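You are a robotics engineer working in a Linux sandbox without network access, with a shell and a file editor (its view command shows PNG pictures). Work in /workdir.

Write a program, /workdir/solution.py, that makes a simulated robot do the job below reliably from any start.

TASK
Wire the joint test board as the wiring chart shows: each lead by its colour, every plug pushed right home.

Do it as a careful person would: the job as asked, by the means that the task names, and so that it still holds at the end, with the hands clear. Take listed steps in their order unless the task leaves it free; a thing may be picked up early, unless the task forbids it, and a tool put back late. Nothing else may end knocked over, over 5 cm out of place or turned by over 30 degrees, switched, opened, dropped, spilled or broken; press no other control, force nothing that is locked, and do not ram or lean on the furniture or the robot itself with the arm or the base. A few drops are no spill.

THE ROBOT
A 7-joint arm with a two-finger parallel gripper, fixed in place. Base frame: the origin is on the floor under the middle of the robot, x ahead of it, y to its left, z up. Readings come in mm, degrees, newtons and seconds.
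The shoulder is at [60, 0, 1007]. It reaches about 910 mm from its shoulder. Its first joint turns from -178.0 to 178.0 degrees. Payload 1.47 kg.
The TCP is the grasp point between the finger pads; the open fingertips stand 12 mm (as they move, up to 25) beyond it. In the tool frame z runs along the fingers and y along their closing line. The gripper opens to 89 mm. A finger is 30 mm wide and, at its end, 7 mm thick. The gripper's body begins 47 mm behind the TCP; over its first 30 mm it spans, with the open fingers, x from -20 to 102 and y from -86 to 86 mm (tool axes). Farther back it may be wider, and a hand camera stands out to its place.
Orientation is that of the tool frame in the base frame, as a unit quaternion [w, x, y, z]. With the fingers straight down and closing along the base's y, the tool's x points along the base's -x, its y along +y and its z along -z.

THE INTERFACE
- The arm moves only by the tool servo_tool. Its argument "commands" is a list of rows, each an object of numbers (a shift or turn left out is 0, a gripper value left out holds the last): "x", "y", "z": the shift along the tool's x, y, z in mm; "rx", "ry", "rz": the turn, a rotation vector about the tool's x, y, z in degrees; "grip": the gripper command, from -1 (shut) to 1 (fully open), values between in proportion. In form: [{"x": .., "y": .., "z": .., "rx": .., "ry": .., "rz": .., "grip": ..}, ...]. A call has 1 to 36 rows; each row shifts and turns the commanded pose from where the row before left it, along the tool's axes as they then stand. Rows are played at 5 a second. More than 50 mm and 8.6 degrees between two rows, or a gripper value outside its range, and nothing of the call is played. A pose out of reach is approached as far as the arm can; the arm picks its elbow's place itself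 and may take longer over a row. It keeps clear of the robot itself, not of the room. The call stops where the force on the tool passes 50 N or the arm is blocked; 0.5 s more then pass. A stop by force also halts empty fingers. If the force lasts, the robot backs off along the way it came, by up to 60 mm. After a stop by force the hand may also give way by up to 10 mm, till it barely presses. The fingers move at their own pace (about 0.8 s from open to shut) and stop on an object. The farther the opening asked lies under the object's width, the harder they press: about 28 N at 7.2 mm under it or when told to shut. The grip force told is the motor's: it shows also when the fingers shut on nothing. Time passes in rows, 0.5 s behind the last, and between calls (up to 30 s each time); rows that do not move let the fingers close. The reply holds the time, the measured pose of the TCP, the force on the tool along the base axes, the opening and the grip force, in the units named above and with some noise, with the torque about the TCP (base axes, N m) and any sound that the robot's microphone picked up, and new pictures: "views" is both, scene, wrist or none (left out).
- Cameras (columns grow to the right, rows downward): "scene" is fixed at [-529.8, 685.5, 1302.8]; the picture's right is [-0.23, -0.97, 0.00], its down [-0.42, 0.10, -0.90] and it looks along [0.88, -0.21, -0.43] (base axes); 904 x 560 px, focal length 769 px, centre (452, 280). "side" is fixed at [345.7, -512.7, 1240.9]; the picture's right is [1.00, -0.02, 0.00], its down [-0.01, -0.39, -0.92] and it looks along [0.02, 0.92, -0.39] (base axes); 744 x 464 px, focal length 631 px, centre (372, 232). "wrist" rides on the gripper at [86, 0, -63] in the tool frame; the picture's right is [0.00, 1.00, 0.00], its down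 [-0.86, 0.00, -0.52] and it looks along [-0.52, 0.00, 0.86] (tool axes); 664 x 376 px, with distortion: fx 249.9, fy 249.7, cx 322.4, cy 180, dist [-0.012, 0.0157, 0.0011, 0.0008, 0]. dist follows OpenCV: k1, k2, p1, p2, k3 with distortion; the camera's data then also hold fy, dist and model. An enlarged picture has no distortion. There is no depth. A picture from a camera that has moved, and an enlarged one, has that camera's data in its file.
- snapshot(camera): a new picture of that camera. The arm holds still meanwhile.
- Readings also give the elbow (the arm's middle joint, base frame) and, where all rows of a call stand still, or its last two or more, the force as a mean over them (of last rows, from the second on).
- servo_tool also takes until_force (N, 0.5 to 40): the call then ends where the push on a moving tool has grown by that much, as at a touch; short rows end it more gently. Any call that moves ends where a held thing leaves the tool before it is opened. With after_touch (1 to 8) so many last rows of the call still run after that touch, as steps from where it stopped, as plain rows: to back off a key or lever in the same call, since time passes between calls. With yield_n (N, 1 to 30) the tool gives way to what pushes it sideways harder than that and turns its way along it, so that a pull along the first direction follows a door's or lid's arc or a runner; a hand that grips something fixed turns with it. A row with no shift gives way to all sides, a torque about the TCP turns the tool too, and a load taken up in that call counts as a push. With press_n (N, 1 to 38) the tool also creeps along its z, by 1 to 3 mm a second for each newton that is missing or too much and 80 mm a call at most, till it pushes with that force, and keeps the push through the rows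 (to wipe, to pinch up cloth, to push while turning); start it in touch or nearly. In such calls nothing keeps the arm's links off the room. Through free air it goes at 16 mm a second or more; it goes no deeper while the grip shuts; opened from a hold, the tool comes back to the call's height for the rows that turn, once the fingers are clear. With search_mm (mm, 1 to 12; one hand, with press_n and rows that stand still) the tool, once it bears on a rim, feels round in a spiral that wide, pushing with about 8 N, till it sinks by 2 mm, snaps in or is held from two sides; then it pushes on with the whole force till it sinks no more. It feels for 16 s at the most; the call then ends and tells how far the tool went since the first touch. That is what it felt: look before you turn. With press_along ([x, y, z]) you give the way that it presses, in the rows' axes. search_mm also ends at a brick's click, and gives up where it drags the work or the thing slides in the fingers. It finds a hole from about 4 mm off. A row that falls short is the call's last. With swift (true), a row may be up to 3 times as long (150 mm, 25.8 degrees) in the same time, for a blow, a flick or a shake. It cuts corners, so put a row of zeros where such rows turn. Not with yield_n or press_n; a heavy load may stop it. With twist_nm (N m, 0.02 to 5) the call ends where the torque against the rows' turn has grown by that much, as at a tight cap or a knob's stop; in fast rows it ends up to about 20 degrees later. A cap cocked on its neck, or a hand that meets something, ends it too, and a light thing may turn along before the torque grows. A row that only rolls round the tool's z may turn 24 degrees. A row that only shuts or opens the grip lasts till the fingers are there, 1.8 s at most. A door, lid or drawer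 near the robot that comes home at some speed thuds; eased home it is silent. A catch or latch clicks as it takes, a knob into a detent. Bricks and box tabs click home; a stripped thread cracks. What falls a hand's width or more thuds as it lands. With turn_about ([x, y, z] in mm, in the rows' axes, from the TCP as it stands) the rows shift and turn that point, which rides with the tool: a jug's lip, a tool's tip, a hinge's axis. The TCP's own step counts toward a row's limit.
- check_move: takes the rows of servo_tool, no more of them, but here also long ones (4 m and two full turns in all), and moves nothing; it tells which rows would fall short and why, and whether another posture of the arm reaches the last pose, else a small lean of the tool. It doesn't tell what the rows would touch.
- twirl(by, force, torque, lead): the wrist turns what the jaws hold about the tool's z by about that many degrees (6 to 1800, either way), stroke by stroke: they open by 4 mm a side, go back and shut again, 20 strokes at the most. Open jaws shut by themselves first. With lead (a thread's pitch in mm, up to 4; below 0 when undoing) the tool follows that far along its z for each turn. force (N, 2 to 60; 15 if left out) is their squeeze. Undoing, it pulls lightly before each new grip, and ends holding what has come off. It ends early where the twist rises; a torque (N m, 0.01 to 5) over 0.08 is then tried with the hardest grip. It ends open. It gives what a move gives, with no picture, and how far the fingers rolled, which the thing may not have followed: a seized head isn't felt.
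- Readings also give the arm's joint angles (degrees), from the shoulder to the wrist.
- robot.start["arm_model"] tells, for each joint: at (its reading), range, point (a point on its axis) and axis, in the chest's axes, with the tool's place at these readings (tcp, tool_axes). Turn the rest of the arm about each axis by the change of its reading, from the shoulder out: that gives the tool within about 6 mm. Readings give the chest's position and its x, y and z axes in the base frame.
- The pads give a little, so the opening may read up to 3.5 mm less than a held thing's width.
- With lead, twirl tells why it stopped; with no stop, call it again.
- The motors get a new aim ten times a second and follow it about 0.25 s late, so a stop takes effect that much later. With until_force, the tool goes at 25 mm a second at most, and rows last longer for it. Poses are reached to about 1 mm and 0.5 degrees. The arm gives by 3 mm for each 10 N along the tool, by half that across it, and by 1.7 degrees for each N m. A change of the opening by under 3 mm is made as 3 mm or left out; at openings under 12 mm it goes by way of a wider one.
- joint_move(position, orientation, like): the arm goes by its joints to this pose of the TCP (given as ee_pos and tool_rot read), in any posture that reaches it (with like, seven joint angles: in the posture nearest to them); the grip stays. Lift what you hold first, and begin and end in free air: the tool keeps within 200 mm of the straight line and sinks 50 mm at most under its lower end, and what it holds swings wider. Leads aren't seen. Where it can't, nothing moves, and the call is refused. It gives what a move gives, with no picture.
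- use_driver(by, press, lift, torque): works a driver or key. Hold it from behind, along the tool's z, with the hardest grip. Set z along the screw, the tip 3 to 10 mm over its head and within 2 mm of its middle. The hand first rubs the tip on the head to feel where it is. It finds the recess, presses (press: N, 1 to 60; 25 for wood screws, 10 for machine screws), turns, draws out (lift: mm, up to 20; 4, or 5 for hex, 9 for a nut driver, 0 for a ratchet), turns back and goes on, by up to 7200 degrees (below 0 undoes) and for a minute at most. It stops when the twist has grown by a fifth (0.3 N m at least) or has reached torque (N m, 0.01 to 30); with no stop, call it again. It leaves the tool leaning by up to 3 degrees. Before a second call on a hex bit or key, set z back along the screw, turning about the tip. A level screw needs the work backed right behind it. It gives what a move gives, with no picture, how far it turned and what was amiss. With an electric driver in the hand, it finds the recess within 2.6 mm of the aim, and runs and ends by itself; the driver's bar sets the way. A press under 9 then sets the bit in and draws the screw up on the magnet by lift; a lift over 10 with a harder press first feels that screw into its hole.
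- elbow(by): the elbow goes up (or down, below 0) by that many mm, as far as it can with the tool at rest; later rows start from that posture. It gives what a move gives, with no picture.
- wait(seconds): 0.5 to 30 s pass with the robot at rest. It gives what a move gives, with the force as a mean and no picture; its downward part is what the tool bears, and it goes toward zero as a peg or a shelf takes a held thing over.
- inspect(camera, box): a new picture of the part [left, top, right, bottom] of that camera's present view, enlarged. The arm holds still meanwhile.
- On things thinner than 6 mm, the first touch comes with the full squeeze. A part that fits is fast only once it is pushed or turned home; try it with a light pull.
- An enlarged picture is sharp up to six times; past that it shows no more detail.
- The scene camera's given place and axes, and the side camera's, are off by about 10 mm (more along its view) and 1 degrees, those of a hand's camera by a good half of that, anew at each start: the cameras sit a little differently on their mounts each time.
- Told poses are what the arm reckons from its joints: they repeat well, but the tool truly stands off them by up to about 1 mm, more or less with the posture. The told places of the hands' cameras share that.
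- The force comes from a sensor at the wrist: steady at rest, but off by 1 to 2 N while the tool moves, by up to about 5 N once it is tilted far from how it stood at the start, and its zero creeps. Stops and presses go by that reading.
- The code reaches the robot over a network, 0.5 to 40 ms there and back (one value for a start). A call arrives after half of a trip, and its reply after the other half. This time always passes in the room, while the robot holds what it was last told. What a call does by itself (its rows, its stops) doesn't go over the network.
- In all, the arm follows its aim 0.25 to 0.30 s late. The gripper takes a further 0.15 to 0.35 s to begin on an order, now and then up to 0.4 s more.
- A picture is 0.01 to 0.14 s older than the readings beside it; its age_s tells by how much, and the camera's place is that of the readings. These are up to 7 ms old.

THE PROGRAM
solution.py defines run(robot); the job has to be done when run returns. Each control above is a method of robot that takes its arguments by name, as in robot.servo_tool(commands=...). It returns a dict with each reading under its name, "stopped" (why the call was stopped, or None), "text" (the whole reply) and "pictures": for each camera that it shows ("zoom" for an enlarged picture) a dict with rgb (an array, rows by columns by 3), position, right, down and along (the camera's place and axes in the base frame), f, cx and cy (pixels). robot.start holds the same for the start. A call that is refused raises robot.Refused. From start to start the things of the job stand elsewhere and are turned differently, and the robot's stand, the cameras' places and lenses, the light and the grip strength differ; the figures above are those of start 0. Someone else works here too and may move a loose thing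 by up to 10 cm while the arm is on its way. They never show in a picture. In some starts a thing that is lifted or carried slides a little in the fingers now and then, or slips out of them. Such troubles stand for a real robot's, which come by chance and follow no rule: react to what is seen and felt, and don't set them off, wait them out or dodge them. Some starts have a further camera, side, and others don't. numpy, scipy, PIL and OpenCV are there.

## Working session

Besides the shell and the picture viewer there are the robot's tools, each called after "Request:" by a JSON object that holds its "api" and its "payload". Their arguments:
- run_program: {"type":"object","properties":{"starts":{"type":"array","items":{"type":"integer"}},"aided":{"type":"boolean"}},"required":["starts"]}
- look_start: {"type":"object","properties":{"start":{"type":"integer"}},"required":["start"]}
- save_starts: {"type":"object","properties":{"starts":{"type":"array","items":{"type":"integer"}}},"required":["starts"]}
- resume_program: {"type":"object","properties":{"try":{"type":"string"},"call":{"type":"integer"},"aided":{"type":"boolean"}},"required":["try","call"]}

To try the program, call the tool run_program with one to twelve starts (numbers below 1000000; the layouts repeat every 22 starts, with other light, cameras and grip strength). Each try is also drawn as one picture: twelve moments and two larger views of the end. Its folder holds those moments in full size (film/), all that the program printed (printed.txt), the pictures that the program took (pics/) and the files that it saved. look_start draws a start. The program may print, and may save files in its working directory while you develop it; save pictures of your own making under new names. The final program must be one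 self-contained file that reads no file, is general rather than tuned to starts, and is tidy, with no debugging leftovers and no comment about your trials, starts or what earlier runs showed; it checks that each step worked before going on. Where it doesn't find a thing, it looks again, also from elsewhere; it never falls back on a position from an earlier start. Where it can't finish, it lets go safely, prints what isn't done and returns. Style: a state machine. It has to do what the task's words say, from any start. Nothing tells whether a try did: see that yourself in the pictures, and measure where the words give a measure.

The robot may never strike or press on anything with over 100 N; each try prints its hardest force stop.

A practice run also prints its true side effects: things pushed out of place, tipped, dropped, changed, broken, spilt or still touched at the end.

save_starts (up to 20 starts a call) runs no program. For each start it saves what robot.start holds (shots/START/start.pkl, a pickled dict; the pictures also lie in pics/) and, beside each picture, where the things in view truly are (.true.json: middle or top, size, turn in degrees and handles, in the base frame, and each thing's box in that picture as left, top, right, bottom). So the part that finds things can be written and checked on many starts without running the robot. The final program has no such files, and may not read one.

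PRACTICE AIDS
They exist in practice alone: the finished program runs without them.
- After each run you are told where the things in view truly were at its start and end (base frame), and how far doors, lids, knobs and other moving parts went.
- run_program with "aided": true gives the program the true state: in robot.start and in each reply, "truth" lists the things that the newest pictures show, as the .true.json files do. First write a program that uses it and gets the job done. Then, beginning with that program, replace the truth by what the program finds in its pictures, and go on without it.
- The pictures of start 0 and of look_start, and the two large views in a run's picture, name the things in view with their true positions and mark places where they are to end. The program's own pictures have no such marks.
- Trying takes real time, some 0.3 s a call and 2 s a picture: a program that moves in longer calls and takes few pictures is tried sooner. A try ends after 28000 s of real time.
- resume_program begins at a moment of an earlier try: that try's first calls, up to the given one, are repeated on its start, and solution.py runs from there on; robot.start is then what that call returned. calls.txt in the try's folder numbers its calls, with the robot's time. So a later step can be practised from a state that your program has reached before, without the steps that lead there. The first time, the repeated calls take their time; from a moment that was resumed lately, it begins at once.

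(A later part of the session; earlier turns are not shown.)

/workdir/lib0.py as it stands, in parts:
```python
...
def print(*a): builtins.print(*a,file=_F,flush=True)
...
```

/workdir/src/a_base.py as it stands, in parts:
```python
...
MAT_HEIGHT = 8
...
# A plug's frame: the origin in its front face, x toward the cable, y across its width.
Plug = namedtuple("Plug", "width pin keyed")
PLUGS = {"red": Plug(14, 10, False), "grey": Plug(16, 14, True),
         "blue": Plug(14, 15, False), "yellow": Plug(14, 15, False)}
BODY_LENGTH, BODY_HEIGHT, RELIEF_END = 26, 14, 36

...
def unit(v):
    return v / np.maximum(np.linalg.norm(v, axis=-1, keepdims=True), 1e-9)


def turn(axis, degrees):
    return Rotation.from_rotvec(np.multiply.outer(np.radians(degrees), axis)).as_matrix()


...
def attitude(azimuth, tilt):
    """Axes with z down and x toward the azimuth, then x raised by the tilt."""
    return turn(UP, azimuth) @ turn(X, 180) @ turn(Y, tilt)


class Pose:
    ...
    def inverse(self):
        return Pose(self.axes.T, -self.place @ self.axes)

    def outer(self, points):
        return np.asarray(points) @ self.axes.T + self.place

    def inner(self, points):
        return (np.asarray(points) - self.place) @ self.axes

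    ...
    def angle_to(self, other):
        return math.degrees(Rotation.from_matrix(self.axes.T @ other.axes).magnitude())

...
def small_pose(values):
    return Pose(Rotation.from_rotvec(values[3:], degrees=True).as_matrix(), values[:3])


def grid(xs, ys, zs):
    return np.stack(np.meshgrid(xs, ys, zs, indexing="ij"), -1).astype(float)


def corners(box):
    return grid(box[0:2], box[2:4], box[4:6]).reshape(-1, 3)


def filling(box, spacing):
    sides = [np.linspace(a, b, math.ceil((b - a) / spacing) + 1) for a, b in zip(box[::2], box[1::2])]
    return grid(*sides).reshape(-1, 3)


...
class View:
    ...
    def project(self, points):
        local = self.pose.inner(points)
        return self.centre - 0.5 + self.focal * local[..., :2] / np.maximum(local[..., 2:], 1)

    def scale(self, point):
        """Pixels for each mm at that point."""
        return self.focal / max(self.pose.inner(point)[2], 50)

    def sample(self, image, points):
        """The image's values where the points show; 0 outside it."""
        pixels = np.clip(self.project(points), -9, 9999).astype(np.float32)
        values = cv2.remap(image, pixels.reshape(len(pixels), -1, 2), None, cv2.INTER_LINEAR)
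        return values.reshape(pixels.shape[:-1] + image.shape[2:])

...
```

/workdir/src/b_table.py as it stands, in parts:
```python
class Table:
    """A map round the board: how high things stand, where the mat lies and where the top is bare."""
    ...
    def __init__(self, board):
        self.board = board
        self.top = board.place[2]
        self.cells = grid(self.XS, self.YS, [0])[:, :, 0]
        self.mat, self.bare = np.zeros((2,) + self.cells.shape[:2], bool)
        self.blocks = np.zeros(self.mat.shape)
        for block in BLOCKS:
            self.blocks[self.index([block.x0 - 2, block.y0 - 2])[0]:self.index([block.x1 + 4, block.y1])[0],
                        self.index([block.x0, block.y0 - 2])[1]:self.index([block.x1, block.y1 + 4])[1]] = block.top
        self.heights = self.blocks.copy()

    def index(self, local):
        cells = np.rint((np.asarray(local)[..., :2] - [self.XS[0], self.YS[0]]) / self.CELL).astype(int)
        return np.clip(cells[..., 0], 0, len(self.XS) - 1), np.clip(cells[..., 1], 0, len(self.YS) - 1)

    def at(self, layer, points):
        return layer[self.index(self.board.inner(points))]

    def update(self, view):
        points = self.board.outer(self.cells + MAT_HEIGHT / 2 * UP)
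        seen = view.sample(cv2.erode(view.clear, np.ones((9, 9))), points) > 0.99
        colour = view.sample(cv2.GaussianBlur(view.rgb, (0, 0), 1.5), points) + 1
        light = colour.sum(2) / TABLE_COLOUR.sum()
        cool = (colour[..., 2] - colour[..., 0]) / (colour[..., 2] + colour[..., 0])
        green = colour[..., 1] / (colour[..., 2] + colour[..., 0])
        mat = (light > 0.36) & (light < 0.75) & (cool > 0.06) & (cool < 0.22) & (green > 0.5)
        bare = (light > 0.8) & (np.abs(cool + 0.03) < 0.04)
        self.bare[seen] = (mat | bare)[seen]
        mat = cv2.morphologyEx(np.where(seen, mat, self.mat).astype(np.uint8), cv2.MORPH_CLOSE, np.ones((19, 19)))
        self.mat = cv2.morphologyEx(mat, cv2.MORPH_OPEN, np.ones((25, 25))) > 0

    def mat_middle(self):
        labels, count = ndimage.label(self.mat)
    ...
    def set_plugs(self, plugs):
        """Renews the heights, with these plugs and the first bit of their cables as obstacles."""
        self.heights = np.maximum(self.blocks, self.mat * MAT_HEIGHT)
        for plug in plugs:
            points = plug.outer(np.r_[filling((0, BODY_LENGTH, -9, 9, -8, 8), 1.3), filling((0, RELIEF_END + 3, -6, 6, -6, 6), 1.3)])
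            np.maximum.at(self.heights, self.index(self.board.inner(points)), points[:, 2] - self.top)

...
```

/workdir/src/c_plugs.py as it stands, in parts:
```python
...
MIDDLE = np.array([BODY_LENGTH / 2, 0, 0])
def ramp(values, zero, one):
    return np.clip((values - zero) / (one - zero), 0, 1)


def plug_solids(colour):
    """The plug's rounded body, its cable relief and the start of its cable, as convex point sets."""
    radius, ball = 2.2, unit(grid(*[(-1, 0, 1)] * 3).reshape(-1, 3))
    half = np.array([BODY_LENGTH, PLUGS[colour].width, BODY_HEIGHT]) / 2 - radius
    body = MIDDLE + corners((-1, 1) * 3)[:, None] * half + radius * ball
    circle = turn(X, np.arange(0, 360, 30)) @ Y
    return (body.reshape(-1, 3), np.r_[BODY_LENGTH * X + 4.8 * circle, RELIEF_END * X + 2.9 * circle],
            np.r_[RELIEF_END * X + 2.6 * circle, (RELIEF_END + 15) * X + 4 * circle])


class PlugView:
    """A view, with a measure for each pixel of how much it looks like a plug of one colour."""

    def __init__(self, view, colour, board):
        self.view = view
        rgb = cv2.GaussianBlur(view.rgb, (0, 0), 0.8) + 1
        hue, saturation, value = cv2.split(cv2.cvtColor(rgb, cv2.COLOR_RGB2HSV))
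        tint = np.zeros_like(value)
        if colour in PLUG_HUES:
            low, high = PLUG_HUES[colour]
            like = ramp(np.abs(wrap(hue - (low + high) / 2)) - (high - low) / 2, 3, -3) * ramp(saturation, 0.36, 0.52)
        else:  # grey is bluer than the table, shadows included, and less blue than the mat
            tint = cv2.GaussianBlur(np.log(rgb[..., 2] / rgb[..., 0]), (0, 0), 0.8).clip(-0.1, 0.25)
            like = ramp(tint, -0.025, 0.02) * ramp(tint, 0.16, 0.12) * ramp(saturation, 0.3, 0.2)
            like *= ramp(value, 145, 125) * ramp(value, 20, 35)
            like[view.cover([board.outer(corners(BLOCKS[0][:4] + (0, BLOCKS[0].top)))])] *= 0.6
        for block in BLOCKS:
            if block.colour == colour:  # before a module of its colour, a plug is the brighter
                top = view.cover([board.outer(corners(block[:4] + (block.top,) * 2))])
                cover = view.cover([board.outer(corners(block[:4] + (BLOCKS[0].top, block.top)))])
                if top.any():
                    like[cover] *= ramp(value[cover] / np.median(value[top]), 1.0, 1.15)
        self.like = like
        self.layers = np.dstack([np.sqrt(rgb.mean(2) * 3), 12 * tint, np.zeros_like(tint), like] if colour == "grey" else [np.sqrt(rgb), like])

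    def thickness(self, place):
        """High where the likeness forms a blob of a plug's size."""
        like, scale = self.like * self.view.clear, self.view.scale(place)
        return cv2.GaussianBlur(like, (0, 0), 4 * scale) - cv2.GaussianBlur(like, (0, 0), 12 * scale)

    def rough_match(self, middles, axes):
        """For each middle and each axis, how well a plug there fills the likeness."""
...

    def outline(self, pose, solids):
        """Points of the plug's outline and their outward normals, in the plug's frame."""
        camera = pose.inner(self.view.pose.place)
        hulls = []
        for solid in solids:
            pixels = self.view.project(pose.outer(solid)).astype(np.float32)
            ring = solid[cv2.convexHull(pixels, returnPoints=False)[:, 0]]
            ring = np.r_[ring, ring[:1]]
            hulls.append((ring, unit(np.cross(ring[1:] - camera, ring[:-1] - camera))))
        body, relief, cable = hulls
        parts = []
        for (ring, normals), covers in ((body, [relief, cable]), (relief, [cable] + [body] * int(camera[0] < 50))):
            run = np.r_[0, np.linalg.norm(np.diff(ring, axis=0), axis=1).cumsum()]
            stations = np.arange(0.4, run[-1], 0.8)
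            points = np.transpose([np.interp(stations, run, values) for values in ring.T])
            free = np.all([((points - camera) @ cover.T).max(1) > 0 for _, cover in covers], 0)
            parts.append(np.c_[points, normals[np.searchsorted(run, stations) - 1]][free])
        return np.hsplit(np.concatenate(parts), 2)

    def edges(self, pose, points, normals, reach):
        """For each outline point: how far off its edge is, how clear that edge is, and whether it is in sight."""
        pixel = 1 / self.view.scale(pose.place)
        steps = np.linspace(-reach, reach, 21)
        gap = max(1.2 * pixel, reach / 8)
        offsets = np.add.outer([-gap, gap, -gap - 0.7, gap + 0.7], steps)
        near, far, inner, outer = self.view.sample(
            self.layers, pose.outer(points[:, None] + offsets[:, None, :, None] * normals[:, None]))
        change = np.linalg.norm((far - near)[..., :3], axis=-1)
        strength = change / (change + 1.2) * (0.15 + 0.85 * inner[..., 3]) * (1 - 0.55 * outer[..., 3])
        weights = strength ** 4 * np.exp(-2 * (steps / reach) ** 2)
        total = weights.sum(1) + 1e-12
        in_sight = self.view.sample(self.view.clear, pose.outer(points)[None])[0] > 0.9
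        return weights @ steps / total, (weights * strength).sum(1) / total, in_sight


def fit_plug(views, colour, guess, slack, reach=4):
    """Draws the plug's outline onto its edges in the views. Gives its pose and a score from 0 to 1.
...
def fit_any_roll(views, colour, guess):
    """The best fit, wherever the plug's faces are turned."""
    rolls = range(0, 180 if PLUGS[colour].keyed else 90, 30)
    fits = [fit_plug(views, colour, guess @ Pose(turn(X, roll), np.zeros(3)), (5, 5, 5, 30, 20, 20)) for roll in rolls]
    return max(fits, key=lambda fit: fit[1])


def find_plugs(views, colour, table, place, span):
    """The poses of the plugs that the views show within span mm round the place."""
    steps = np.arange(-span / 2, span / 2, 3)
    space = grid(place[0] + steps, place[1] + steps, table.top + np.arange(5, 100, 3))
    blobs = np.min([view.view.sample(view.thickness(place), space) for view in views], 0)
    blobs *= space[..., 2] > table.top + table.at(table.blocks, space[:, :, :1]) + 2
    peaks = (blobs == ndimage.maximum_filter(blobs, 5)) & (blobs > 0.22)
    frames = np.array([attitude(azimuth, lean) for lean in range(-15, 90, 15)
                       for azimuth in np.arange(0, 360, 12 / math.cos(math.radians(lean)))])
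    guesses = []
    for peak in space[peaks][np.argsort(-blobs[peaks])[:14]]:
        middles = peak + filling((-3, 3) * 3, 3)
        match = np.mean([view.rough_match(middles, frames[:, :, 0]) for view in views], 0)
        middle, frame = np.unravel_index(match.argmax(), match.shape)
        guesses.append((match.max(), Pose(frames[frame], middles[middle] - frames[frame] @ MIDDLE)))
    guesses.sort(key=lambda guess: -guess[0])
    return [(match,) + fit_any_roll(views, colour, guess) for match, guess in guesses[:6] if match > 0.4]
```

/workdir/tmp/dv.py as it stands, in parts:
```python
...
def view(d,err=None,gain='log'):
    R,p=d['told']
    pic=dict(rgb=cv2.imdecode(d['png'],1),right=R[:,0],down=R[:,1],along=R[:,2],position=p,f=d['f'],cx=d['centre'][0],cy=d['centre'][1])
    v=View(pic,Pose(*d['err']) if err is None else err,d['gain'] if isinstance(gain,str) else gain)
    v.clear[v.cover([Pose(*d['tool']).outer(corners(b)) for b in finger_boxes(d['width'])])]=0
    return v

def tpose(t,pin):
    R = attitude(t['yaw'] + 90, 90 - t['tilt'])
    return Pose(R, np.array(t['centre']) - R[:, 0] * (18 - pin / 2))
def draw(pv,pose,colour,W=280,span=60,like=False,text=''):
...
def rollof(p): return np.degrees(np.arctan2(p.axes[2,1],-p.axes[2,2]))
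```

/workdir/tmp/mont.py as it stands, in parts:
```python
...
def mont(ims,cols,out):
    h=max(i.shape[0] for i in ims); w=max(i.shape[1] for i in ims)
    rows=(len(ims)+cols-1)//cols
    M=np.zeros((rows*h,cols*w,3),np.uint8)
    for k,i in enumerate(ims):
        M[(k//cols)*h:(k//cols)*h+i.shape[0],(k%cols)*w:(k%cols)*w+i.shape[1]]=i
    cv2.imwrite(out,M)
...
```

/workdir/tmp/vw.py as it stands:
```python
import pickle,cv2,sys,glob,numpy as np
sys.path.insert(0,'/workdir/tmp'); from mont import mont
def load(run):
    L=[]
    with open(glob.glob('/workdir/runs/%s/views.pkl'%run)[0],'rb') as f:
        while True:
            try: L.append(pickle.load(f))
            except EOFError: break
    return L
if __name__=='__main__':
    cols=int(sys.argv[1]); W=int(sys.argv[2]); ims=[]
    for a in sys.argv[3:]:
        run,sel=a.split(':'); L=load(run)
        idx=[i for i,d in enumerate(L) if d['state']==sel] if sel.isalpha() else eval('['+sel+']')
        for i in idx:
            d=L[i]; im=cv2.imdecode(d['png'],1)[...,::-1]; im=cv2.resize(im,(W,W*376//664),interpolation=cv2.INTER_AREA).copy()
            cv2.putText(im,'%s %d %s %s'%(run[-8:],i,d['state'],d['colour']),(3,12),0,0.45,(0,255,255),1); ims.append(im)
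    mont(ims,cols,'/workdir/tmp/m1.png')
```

View /workdir/tmp/m1.png

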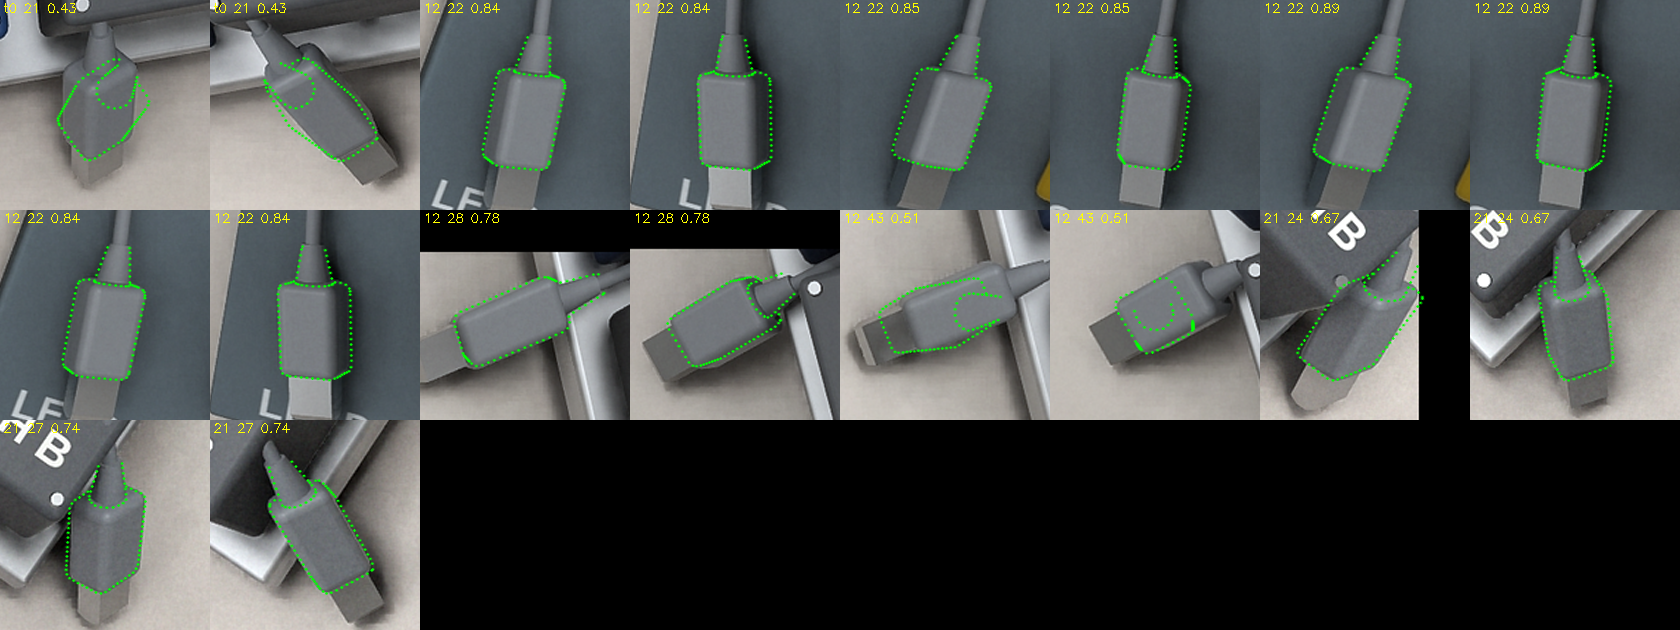

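```bash
cd /workdir && python3 - <<'E'
s=open('src/c_plugs.py').read()
a=s.index('def plug_solids'); b=s.index('class PlugView')
s=s[:a]+'''def plug_solids(colour):
    """The plug's rounded body, its cable relief, the start of its cable and its pin, as convex point sets."""
    plug, radius = PLUGS[colour], 2.2
    half = np.array([BODY_LENGTH, plug.width, BODY_HEIGHT]) / 2 - radius
    body = MIDDLE + corners((-1, 1) * 3)[:, None] * half + radius * unit(filling((-1, 1) * 3, 1))
    circle = turn(X, np.arange(0, 360, 30)) @ Y
    return (body.reshape(-1, 3), np.r_[BODY_LENGTH * X + 4.8 * circle, RELIEF_END * X + 2.9 * circle],
            np.r_[RELIEF_END * X + 2.6 * circle, (RELIEF_END + 15) * X + 4 * circle],
            corners((-plug.pin, 0) + plug.pin_section))


'''+s[b:]
s=s.replace('''        body, relief, cable = hulls
        parts = []
        for (ring, normals), covers in ((body, [relief, cable]), (relief, [cable] + [body] * int(camera[0] < 50))):''','''        body, relief, cable, pin = hulls
        shown = [(body, [relief, cable]), (relief, [cable] if camera[0] > 50 else [cable, body])]
        if self.shell:
            shown.append((pin, [body]))
        parts = []
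        for (ring, normals), covers in shown:''')
s=s.replace("self.view = view\n","self.view, self.shell = view, PLUGS[colour].keyed\n")
s=s.replace('''        strength = change / (change + 1.2) * (0.15 + 0.85 * inner[..., 3]) * (1 - 0.55 * outer[..., 3])
''','''        fitting = (0.15 + 0.85 * inner[..., 3]) * (1 - 0.55 * outer[..., 3])
        strength = change / (change + 1.2) * np.where(points[:, :1] < -0.5, 0.8, fitting)
''')
a=s.index('def find_plugs')
s=s[:a]+'''def find_plugs(views, colour, table, place, span):
    """The poses of the plugs that the views show within span mm round the place, the clearest first."""
    steps = np.arange(-span / 2, span / 2, 3)
    space = grid(place[0] + steps, place[1] + steps, table.top + np.arange(5, 100, 3))
    blobs = np.min([view.view.sample(view.thickness(place), space) for view in views], 0)
    blobs *= space[..., 2] > table.top + table.at(table.ground, space[:, :, :1]) + 2
    peaks = (blobs == ndimage.maximum_filter(blobs, 5)) & (blobs > 0.22)
    frames = np.array([attitude(azimuth, lean) for lean in range(-15, 90, 15)
                       for azimuth in np.arange(0, 360, 12 / math.cos(math.radians(lean)))])
    axes = frames[:, :, 0]

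    def afloat(middles, axes):
        """How unlikely it is that a plug lies there, by its height over what would bear it."""
        along = np.array([-PLUGS[colour].pin, 2, BODY_LENGTH - 2]) - MIDDLE[0]
        points = middles[..., None, :] + along[:, None] * axes[..., None, :]
        lowest = points[..., 2] - table.top - table.at(table.ground, points)
        lowest = (lowest - np.hypot(axes[..., :1], axes[..., 1:2]) * [PLUGS[colour].pin_section[-1], 7, 7]).min(-1)
        return 0.3 * ramp(lowest, -3, -12) + 0.15 * ramp(lowest, 3, 25)

    guesses = []
    for peak in space[peaks][np.argsort(-blobs[peaks])[:14]]:
        middles = peak + filling((-4, 4) * 3, 4)
        match = np.mean([view.rough_match(middles, axes) for view in views], 0) - afloat(middles[:, None], axes)
        for _ in range(3):
            middle, frame = np.unravel_index(match.argmax(), match.shape)
            guesses.append((match.max(), Pose(frames[frame], middles[middle] - frames[frame] @ MIDDLE)))
            match[:, axes @ axes[frame] > 0.85] = 0
    fits = []
    for match, guess in sorted(guesses, key=lambda guess: -guess[0])[:12]:
        if match > 0.4:
            pose, score = fit_plug(views, colour, guess, (5, 5, 5, 30, 20, 20), 5)
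            fits.append((score - afloat(pose.outer(MIDDLE), pose.axes[:, 0]), pose))
    plugs = []
    for score, pose in sorted(fits, key=lambda fit: -fit[0]):
        if score > 0.3 and not any(view.overlap(pose, plug[1]) for view in views for plug in plugs):
            plugs.append((score,) + fit_any_roll(views, colour, pose))
    return plugs
'''
s=s.replace('''    def outline(self''','''    def overlap(self, one, other):
        apart = np.subtract(*self.view.project([one.outer(MIDDLE), other.outer(MIDDLE)]))
        return np.linalg.norm(apart) < 13 * self.view.scale(one.place)

    def outline(self''')
open('src/c_plugs.py','w').write(s)
s=open('src/a_base.py').read()
a=s.index('Plug = namedtuple'); b=s.index('BODY_LENGTH, BODY')
s=s[:a]+'''Plug = namedtuple("Plug", "width pin pin_section keyed")
PLUGS = {"red": Plug(14, 10, (-2.5, 2.5) * 2, False), "grey": Plug(16, 14, (-6, 6, -5.5, 5.5), True),
         "blue": Plug(14, 15, (-1.5, 1.5) * 2, False), "yellow": Plug(14, 15, (-1.5, 1.5) * 2, False)}
'''+s[b:]
open('src/a_base.py','w').write(s)
s=open('src/b_table.py').read()
s=s.replace("        self.heights = self.blocks.copy()\n","        self.ground = self.heights = self.blocks\n")
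s=s.replace("np.ones((25, 25))) > 0\n","np.ones((25, 25))) > 0\n        self.ground = np.maximum(self.blocks, self.mat * MAT_HEIGHT)\n")
s=s.replace("self.heights = np.maximum(self.blocks, self.mat * MAT_HEIGHT)","self.heights = self.ground.copy()")
open('src/b_table.py','w').write(s)
E
cd tmp; cat > t8.py <<'E'
from dv import *
cal=pickle.load(open('cal.pkl','rb')); ims=[]
def desc(p,s,c,tr):
    ctr=p.outer([18-PLUGS[c].pin/2,0,0]); t=min(tr,key=lambda t:np.linalg.norm(t['centre']-ctr)); dist=np.linalg.norm(t['centre']-ctr)
    ang=np.degrees(np.arccos(min(1,tpose(t,0).axes[:,0]@p.axes[:,0])))
    return dist,'%.2f '%s+('d%.1f a%.0f r%.0f'%(dist,ang,(rollof(p)+45)%90-45 if c!='grey' else (rollof(p)+90)%180-90) if dist<8 else 'X z%.0f'%(ctr[2]-750))
for r in sys.argv[1:]:
    L=load(r); b=Pose(*cal[r][0]); e=Pose(*cal[r][1]); T=Table(b); last=None
    for d in L:
        if d['state']=='map_table': T.update(view(d,e))
    for i,d in enumerate(L[:-1]):
        if d['state']=='find' and L[i+1]['state']=='find' and np.allclose(d['target'],L[i+1]['target']) and d['span']==L[i+1]['span']:
            c=d['colour']
            if os.environ.get('C',c)!=c: continue
            tr=[t for t in (L[i+2]['truth'] if L[i+2]['state']=='pick' else d['truth']) if t['name']==c+' plug']
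            key=(c,[t['centre'] for t in tr])
            if last and last[0]==c and len(tr)==len(last[1]) and np.abs(np.array(key[1])-last[1]).max()<2: continue
            last=key
            t0=time.process_time()
            V=[PlugView(view(x,e),c,b) for x in L[i:i+2]]
            F=find_plugs(V,c,T,d['target'],d['span'])
            out=['%.2f/'%m+desc(p,s,c,tr)[1] for m,p,s in F]
            if L[i+2]['state']=='pick' and F:
                h=PlugView(view(L[i+2],e),c,b); p=min(F,key=lambda f:np.linalg.norm(f[1].place-L[i+2]['plug'][1]))[1]
                p,s=fit_any_roll(V+[h],c,p); out.append('>> '+desc(p,s,c,tr)[1])
                ims+=[draw(v,p,c,290,text='%s %d %.2f'%(r[-2:],i,s)) for v in V+[h]]
            print(r[-2:],i,c,d['span'],'%.1fs'%(time.process_time()-t0),' | '.join(out))
mont(ims[:36],6,'m1.png')
E
C=grey python3 t8.py 012_start0 012_start12 012_start21
```

```text
t0 16 grey 520 3.2s 0.90/0.90 d2.3 a4 r-1 | 0.74/0.86 d3.2 a2 r72 | >> 0.78 d2.7 a3 r-5
t0 21 grey 280 2.4s 0.70/0.71 d1.3 a8 r-20 | 0.31/0.32 X z25 | >> 0.68 d1.3 a8 r-14
12 19 grey 520 2.9s 0.86/0.86 d0.8 a4 r2 | 0.86/0.86 d2.2 a2 r-4 | >> 0.81 d1.3 a1 r-4
12 22 grey 280 2.8s 0.82/0.82 d1.3 a1 r4 | 0.76/0.78 d1.4 a1 r86 | >> 0.77 d1.3 a2 r3
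12 28 grey 280 1.6s 0.74/0.77 d1.7 a9 r72 | >> 0.71 d1.2 a9 r73
12 40 grey 280 1.7s 0.69/0.76 d0.7 a7 r80 | >> 0.73 d0.8 a9 r79
21 18 grey 520 3.0s 0.92/0.90 d1.8 a4 r2 | 0.77/0.81 d1.7 a8 r-7 | >> 0.80 d1.2 a1 r-5
21 24 grey 280 1.5s 0.69/0.70 d0.8 a11 r-21 | >> 0.70 d0.8 a11 r-22
21 27 grey 280 1.6s 0.77/0.77 d1.4 a12 r-24 | >> 0.74 d1.0 a12 r-24
```

View /workdir/tmp/m1.png

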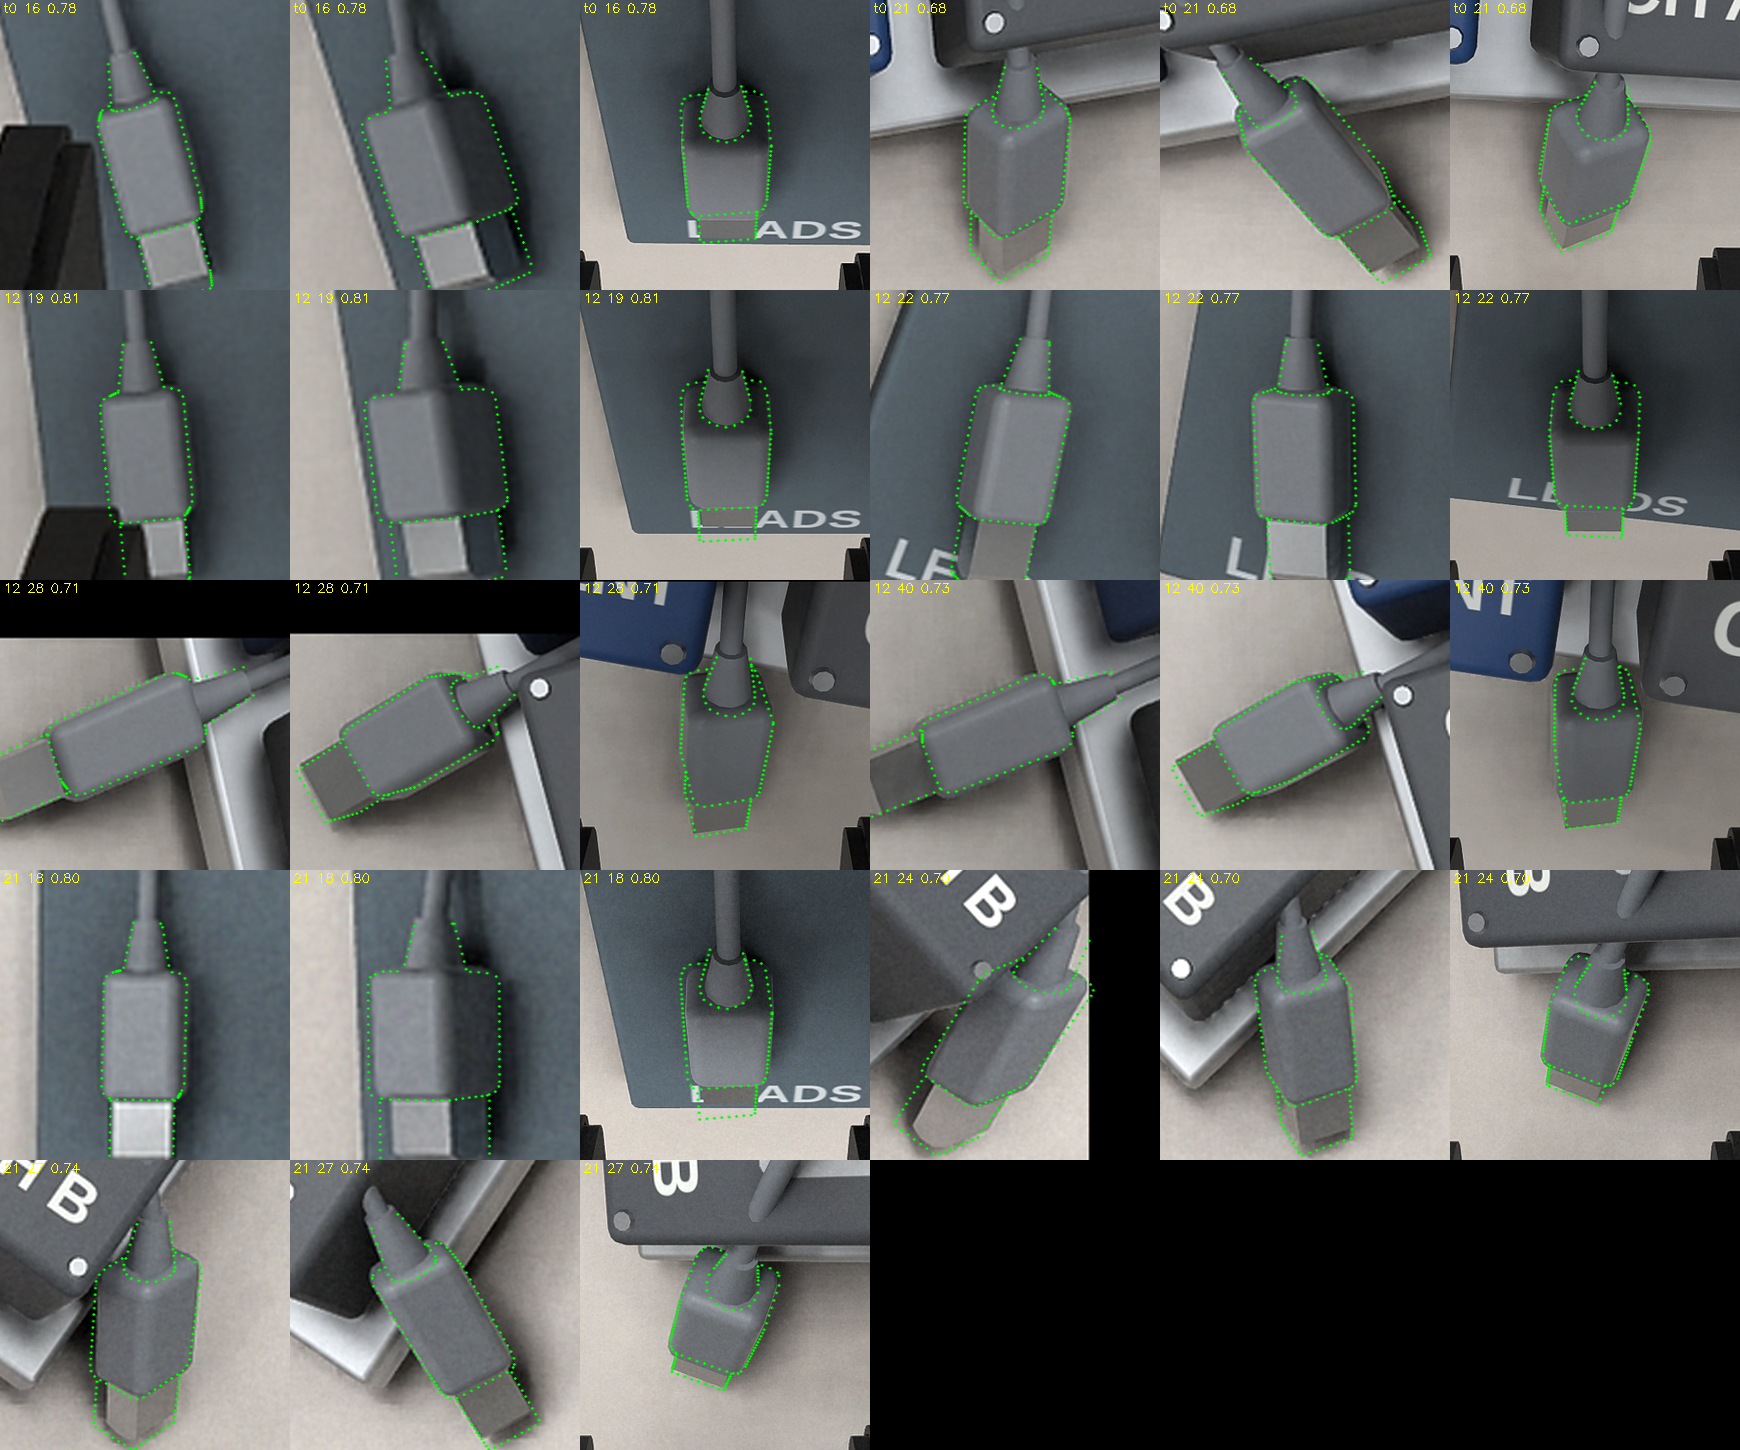

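```bash
cd /workdir/tmp; cat > t11.py <<'E'
from dv import *
import dv
cal=pickle.load(open('cal.pkl','rb')); cases=[]
for r,idx in (('012_start0',(6,11,16,21,29,36,41,51)),('012_start12',(9,14,22,28,57,67)),('012_start21',(13,24,27))):
    L=load(r); b=Pose(*cal[r][0]); e=Pose(*cal[r][1]); T=Table(b)
    for d in L:
        if d['state']=='map_table': T.update(view(d,e))
    for i in idx:
        d=L[i]; c=d['colour']; V=[PlugView(view(x,e),c,b) for x in L[i:i+3]]
        F=find_plugs(V[:2],c,T,L[i+2]['plug'][1],90); p=min(F,key=lambda f:np.linalg.norm(f[1].place-L[i+2]['plug'][1]))[1]
        p,s=fit_any_roll(V,c,p); cases.append((c,V,p))
def solids(c,q):
    radius,r0,r1,end,ln,dw,dh,sl,sw,sh=q; plug=PLUGS[c]
    half = np.array([ln, plug.width+dw, BODY_HEIGHT+dh]) / 2 - radius
    body = MIDDLE + corners((-1, 1) * 3)[:, None] * half + radius * unit(filling((-1, 1) * 3, 1))
    circle = turn(X, np.arange(0, 360, 30)) @ Y
    return (body.reshape(-1, 3), np.r_[(13+ln/2) * X + r0 * circle, end * X + r1 * circle],
            np.r_[end * X + 2.6 * circle, (end + 15) * X + 4 * circle], corners((-sl, 0,-sw,sw,-sh,sh)))
def total(q,sel):
    dv.plug_solids=lambda c: solids(c,q); out=[]
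    for c,V,p in cases:
        if (c=='grey')!=sel: continue
        p2,s=fit_plug(V,c,p,(5,5,5,20,20,20),1.5); out.append(s)
    return np.mean(out)
for sel in (False,True):
    q=np.array([2.2,4.8,2.9,36,26,0,0,14,6,5.5]); best=total(q,sel); print(best)
    for rnd in range(2):
        for k in range(10 if sel else 7):
            for sg in (-1,1):
                while True:
                    q2=q.copy(); q2[k]+=sg*0.3; s=total(q2,sel)
                    if s>best+1e-3: q,best=q2,s
                    else: break
    print(q,best)
E
time python3 t11.py
```

```text
0.8917767071330044
[ 2.8  4.5  2.9 35.7 26.3 -0.3  0.  14.   6.   5.5] 0.9079664067065788
0.7307730949798009
[ 2.5  4.2  2.9 35.7 27.2 -0.3  0.  13.4  5.7  5.5] 0.7688314566658095
real	1m31.969s
user	1m30.305s
sys	0m0.716s
```

```bash
cd /workdir && sed -i 's/plug, radius = PLUGS\[colour\], 2.2/plug, radius = PLUGS[colour], 2.6/; s/4.8 \* circle, RELIEF_END \* X + 2.9 \* circle/4.4 * circle, RELIEF_END * X + 2.8 * circle/' src/c_plugs.py && sed -i 's/(-6, 6, -5.5, 5.5)/(-5.8, 5.8, -5.4, 5.4)/' src/a_base.py && cd tmp && cat > t12.py <<'E'
from dv import *
cal=pickle.load(open('cal.pkl','rb')); ims=[]
def th(h): return np.degrees(np.arcsin(-h.axes[2,0]))
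for r in sys.argv[1:]:
    L=load(r); b=Pose(*cal[r][0]); e=Pose(*cal[r][1])
    for i,d in enumerate(L):
        if d['state']!='insert' or L[i-1]['state']=='insert': continue
        c=d['colour']; tool=Pose(*d['tool']); v=view(d,e); v.clear[:]=1; pv=PlugView(v,c,b)
        t=min([t for t in d['truth'] if t['name']==c+' plug'],key=lambda t:np.linalg.norm(t['centre']-tool.place))
        nom=Pose(*L[i-1]['held']) if L[i-1]['held'] else Pose(*d['held'])
        fits=[]
        for dt in (-12,-6,0,6,12):
          for dx in (-4,0,4):
            g=tool@nom@Pose(np.eye(3),MIDDLE)@small_pose(np.array([dx,0,0,0,dt,0.]))@Pose(np.eye(3),-MIDDLE)
            fits.append(fit_plug([pv],c,g,(5,1.5,5,2,8,2),3))
        p,s=max(fits,key=lambda f:f[1]); n=sum(f[0].angle_to(p)<2 and np.linalg.norm(f[0].place-p.place)<1 for f in fits)
        h=tool.inverse()@p; ctr=p.outer([18-PLUGS[c].pin/2,0,0])
        print(r[-2:],i,c,'s %.2f n %d'%(s,n),'err',tool.inner(ctr)-tool.inner(t['centre']),'tilt %.1f true %s'%(np.degrees(np.arccos(p.axes[2,0])),t['tilt']),'theta %.1f nom %.1f'%(th(h),th(nom)),h.place,nom.place,'w',d['width'])
        ims.append(draw(pv,p,c,290,span=36,text='%s %d %.2f'%(r[-2:],i,s)))
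mont(ims[:36],6,'m1.png')
E
python3 t12.py 012_start0 012_start12 012_start21
```

```text
t0 10 red s 0.77 n 4 err [-0.5 -1.4  0.3] tilt 1.6 true 0 theta 19.2 nom 23.9 [-16.8  -2.   31.2] [-16.7   0.   30.6] w 14.0
t0 15 red s 0.81 n 12 err [ 0.6 -1.9  0.3] tilt 0.9 true 1 theta 21.6 nom 23.9 [-14.7  -2.   33.7] [-15.    0.   32.3] w 14.0
t0 20 grey s 0.44 n 1 err [ 0.5 -2.   0.4] tilt 3.2 true 0 theta 23.2 nom 23.9 [-15.9  -1.9  31.6] [-16.3   0.   30.6] w 16.1
t0 28 grey s 0.51 n 5 err [-0.3 -2.   0.8] tilt 0.8 true 1 theta 21.8 nom 23.9 [-16.1  -1.9  30.7] [-15.6   0.   30.6] w 16.1
t0 33 blue s 0.81 n 7 err [-1.8 -1.9  1.2] tilt 2.9 true 0 theta 12.3 nom 23.7 [-19.7  -1.9  31.8] [-16.4   0.   31. ] w 14.0
t0 40 blue s 0.83 n 13 err [-0.9 -1.3  1. ] tilt 1.5 true 0 theta 20.7 nom 24.1 [-18.3  -1.4  30. ] [-16.8   0.   28.9] w 14.0
t0 45 yellow s 0.75 n 9 err [ 0.7 -1.9 -0.6] tilt 1.0 true 1 theta 20.1 nom 23.9 [-14.9  -1.8  29.6] [-15.5   0.   30.3] w 14.0
12 13 red s 0.73 n 8 err [-0.2 -0.2 -0.7] tilt 0.9 true 0 theta 23.1 nom 23.9 [-15.   -0.9  32.5] [-15.8   0.   32. ] w 14.1
12 18 red s 0.73 n 4 err [ 0.  -1.2 -0.1] tilt 0.5 true 0 theta 21.5 nom 23.9 [-17.8  -0.9  28.8] [-17.4   0.   29.3] w 14.1
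12 26 grey s 0.58 n 6 err [-2.   0.2  0.2] tilt 1.8 true 1 theta 22.5 nom 24.1 [-16.6  -0.4  32.4] [-15.3   0.   31.3] w 16.0
12 56 blue s 0.68 n 12 err [-0.8 -0.2 -0.7] tilt 3.7 true 3 theta 18.1 nom 23.8 [-17.2  -1.   32. ] [-16.1   0.   32.4] w 14.1
12 61 blue s 0.71 n 12 err [-1.  -0.6  0.1] tilt 0.8 true 1 theta 24.6 nom 24.2 [-15.2  -0.6  31.9] [-15.    0.   31.6] w 14.1
12 66 yellow s 0.74 n 3 err [-1.  -0.6 -0.1] tilt 5.4 true 4 theta 18.0 nom 23.6 [-17.1  -0.2  30.3] [-15.9   0.   30.7] w 14.1
12 71 yellow s 0.74 n 1 err [ 6.4  0.1 -0.4] tilt 18.5 true 1 theta 42.2 nom 23.9 [-7.8 -0.1 30.8] [-16.4   0.   28.9] w 14.1
21 12 red s 0.79 n 5 err [ 2.8 -1.8 -1.7] tilt 0.6 true 1 theta 24.4 nom 24.1 [-13.1  -1.9  29.7] [-15.7   0.   30.1] w 14.0
21 17 red s 0.80 n 4 err [ 3.2 -1.1 -1. ] tilt 0.6 true 1 theta 22.9 nom 23.6 [-13.6  -1.   27.7] [-15.8   0.   28.8] w 14.0
21 22 grey s 0.54 n 1 err [-0.8 -0.8  1. ] tilt 0.2 true 0 theta 23.7 nom 23.8 [-17.3  -1.   33.4] [-16.9   0.   30.3] w 16.0
21 34 grey s 0.70 n 2 err [-1.1  0.2  6. ] tilt 9.5 true 2 theta 43.8 nom 26.9 [-12.8  -0.4  44.1] [-13.3   0.   35.7] w 16.4
21 39 blue s 0.73 n 8 err [ 1.7 -1.7 -1.6] tilt 0.3 true 0 theta 23.0 nom 24.0 [-14.9  -1.9  30.7] [-16.3   0.   30.3] w 14.0
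21 73 yellow s 0.79 n 6 err [ 2.5 -1.5 -1.6] tilt 0.4 true 1 theta 24.0 nom 23.9 [-13.5  -2.   29.4] [-16.5   0.   30.2] w 14.0
21 83 yellow s 0.78 n 8 err [ 2.6 -1.9 -1.9] tilt 0.8 true 1 theta 22.6 nom 23.9 [-12.5  -2.   29. ] [-16.    0.   29.1] w 14.0
21 91 yellow s 0.62 n 2 err [-0.2 -1.7 -2.2] tilt 43.3 true 147 theta 24.9 nom 24.0 [-17.7  -0.8  27.6] [-16.9   0.   28.2] w 14.0
```

View /workdir/tmp/m1.png

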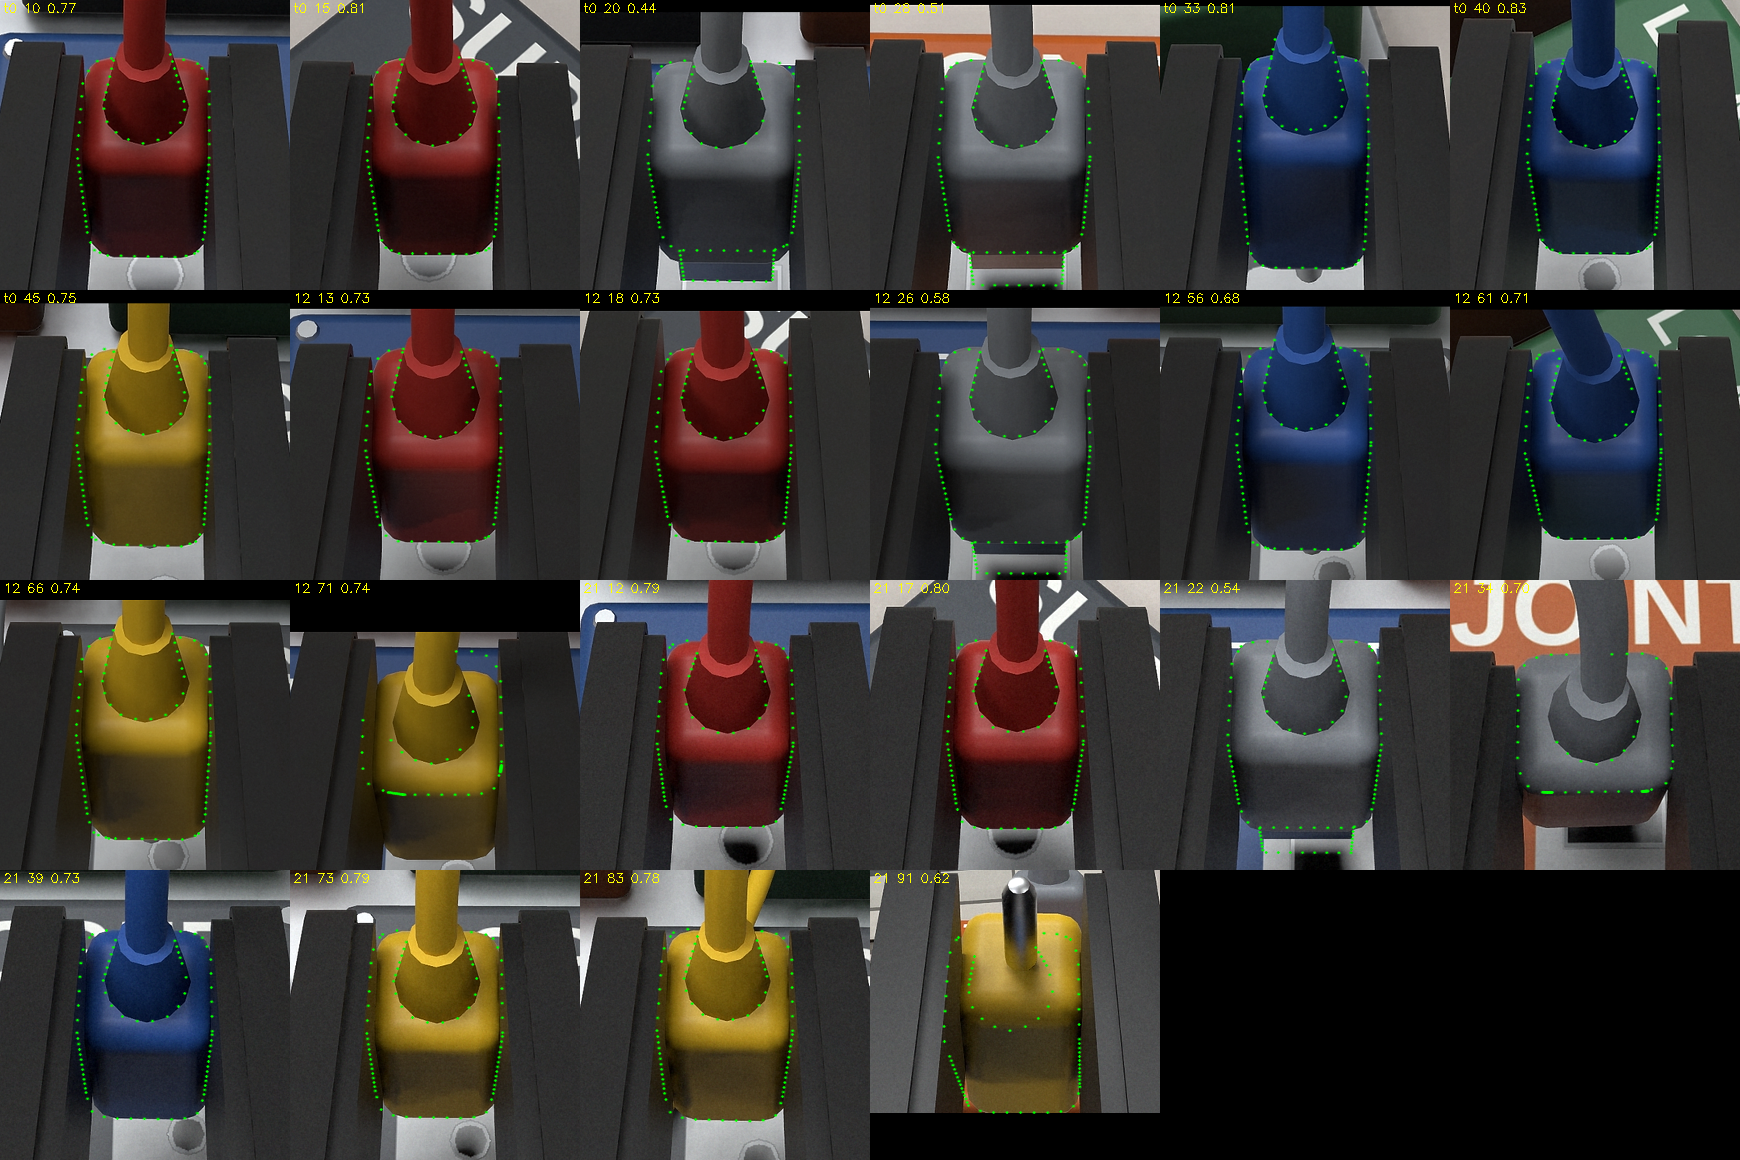

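```bash
cd /workdir/tmp; grep ' grip ' ../runs/012_start12/dbg.txt | awk '{for(i=1;i<=NF;i++) if($i=="w") printf "%s:%s ",$2,$(i+1)}'; cat > t13.py <<'E'
from dv import *
cal=pickle.load(open('cal.pkl','rb')); ims=[]
for r,idx in (('012_start0',(21,22,23,25,26,28)),('012_start12',(22,23,24,28,29,30,43,44)),('012_start21',(24,25,26,28))):
    L=load(r); b=Pose(*cal[r][0]); e=Pose(*cal[r][1])
    for i in idx:
        d=L[i]; v=view(d,e); t=min([t for t in d['truth'] if t['name']=='grey plug'],key=lambda t:np.linalg.norm(t['centre']-d['target']))
        c=v.project(tpose(t,14).outer([0,0,0])); W=290; s=W/(42*v.scale(t['centre']))
        M=np.array([[s,0,W/2-s*c[0]],[0,s,W/2-s*c[1]]])
        im=cv2.warpAffine(np.clip((v.rgb-30)*1.8,0,255).astype(np.uint8),M,(W,W),flags=cv2.INTER_CUBIC)[...,::-1].copy()
        cv2.putText(im,'%s %d'%(r[-2:],i),(3,12),0,0.45,(0,255,255),1); ims.append(im)
mont(ims,6,'m1.png')
E
python3 t13.py
```

```text
5.5:0.0 7.7:0.0 11.9:0.0 15.5:0.0 42.3:14.1 65.8:31.9 84.6:14.1 96.9:31.9 112.5:16.0 116.0:31.9 130.3:16.0 157.3:31.9 175.1:16.3 176.3:32.5 194.3:16.7 195.7:31.5 211.2:16.0 212.4:31.9 228.0:16.3 229.8:32.5 245.2:16.0 246.3:31.9 262.1:16.7 263.2:32.5 278.4:16.3 279.6:31.9 295.1:16.3 296.3:31.9 310.9:14.1 334.1:31.9 349.3:14.1 361.3:31.9 377.5:14.1 397.9:31.9 412.9:14.1 425.0:31.9 
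```

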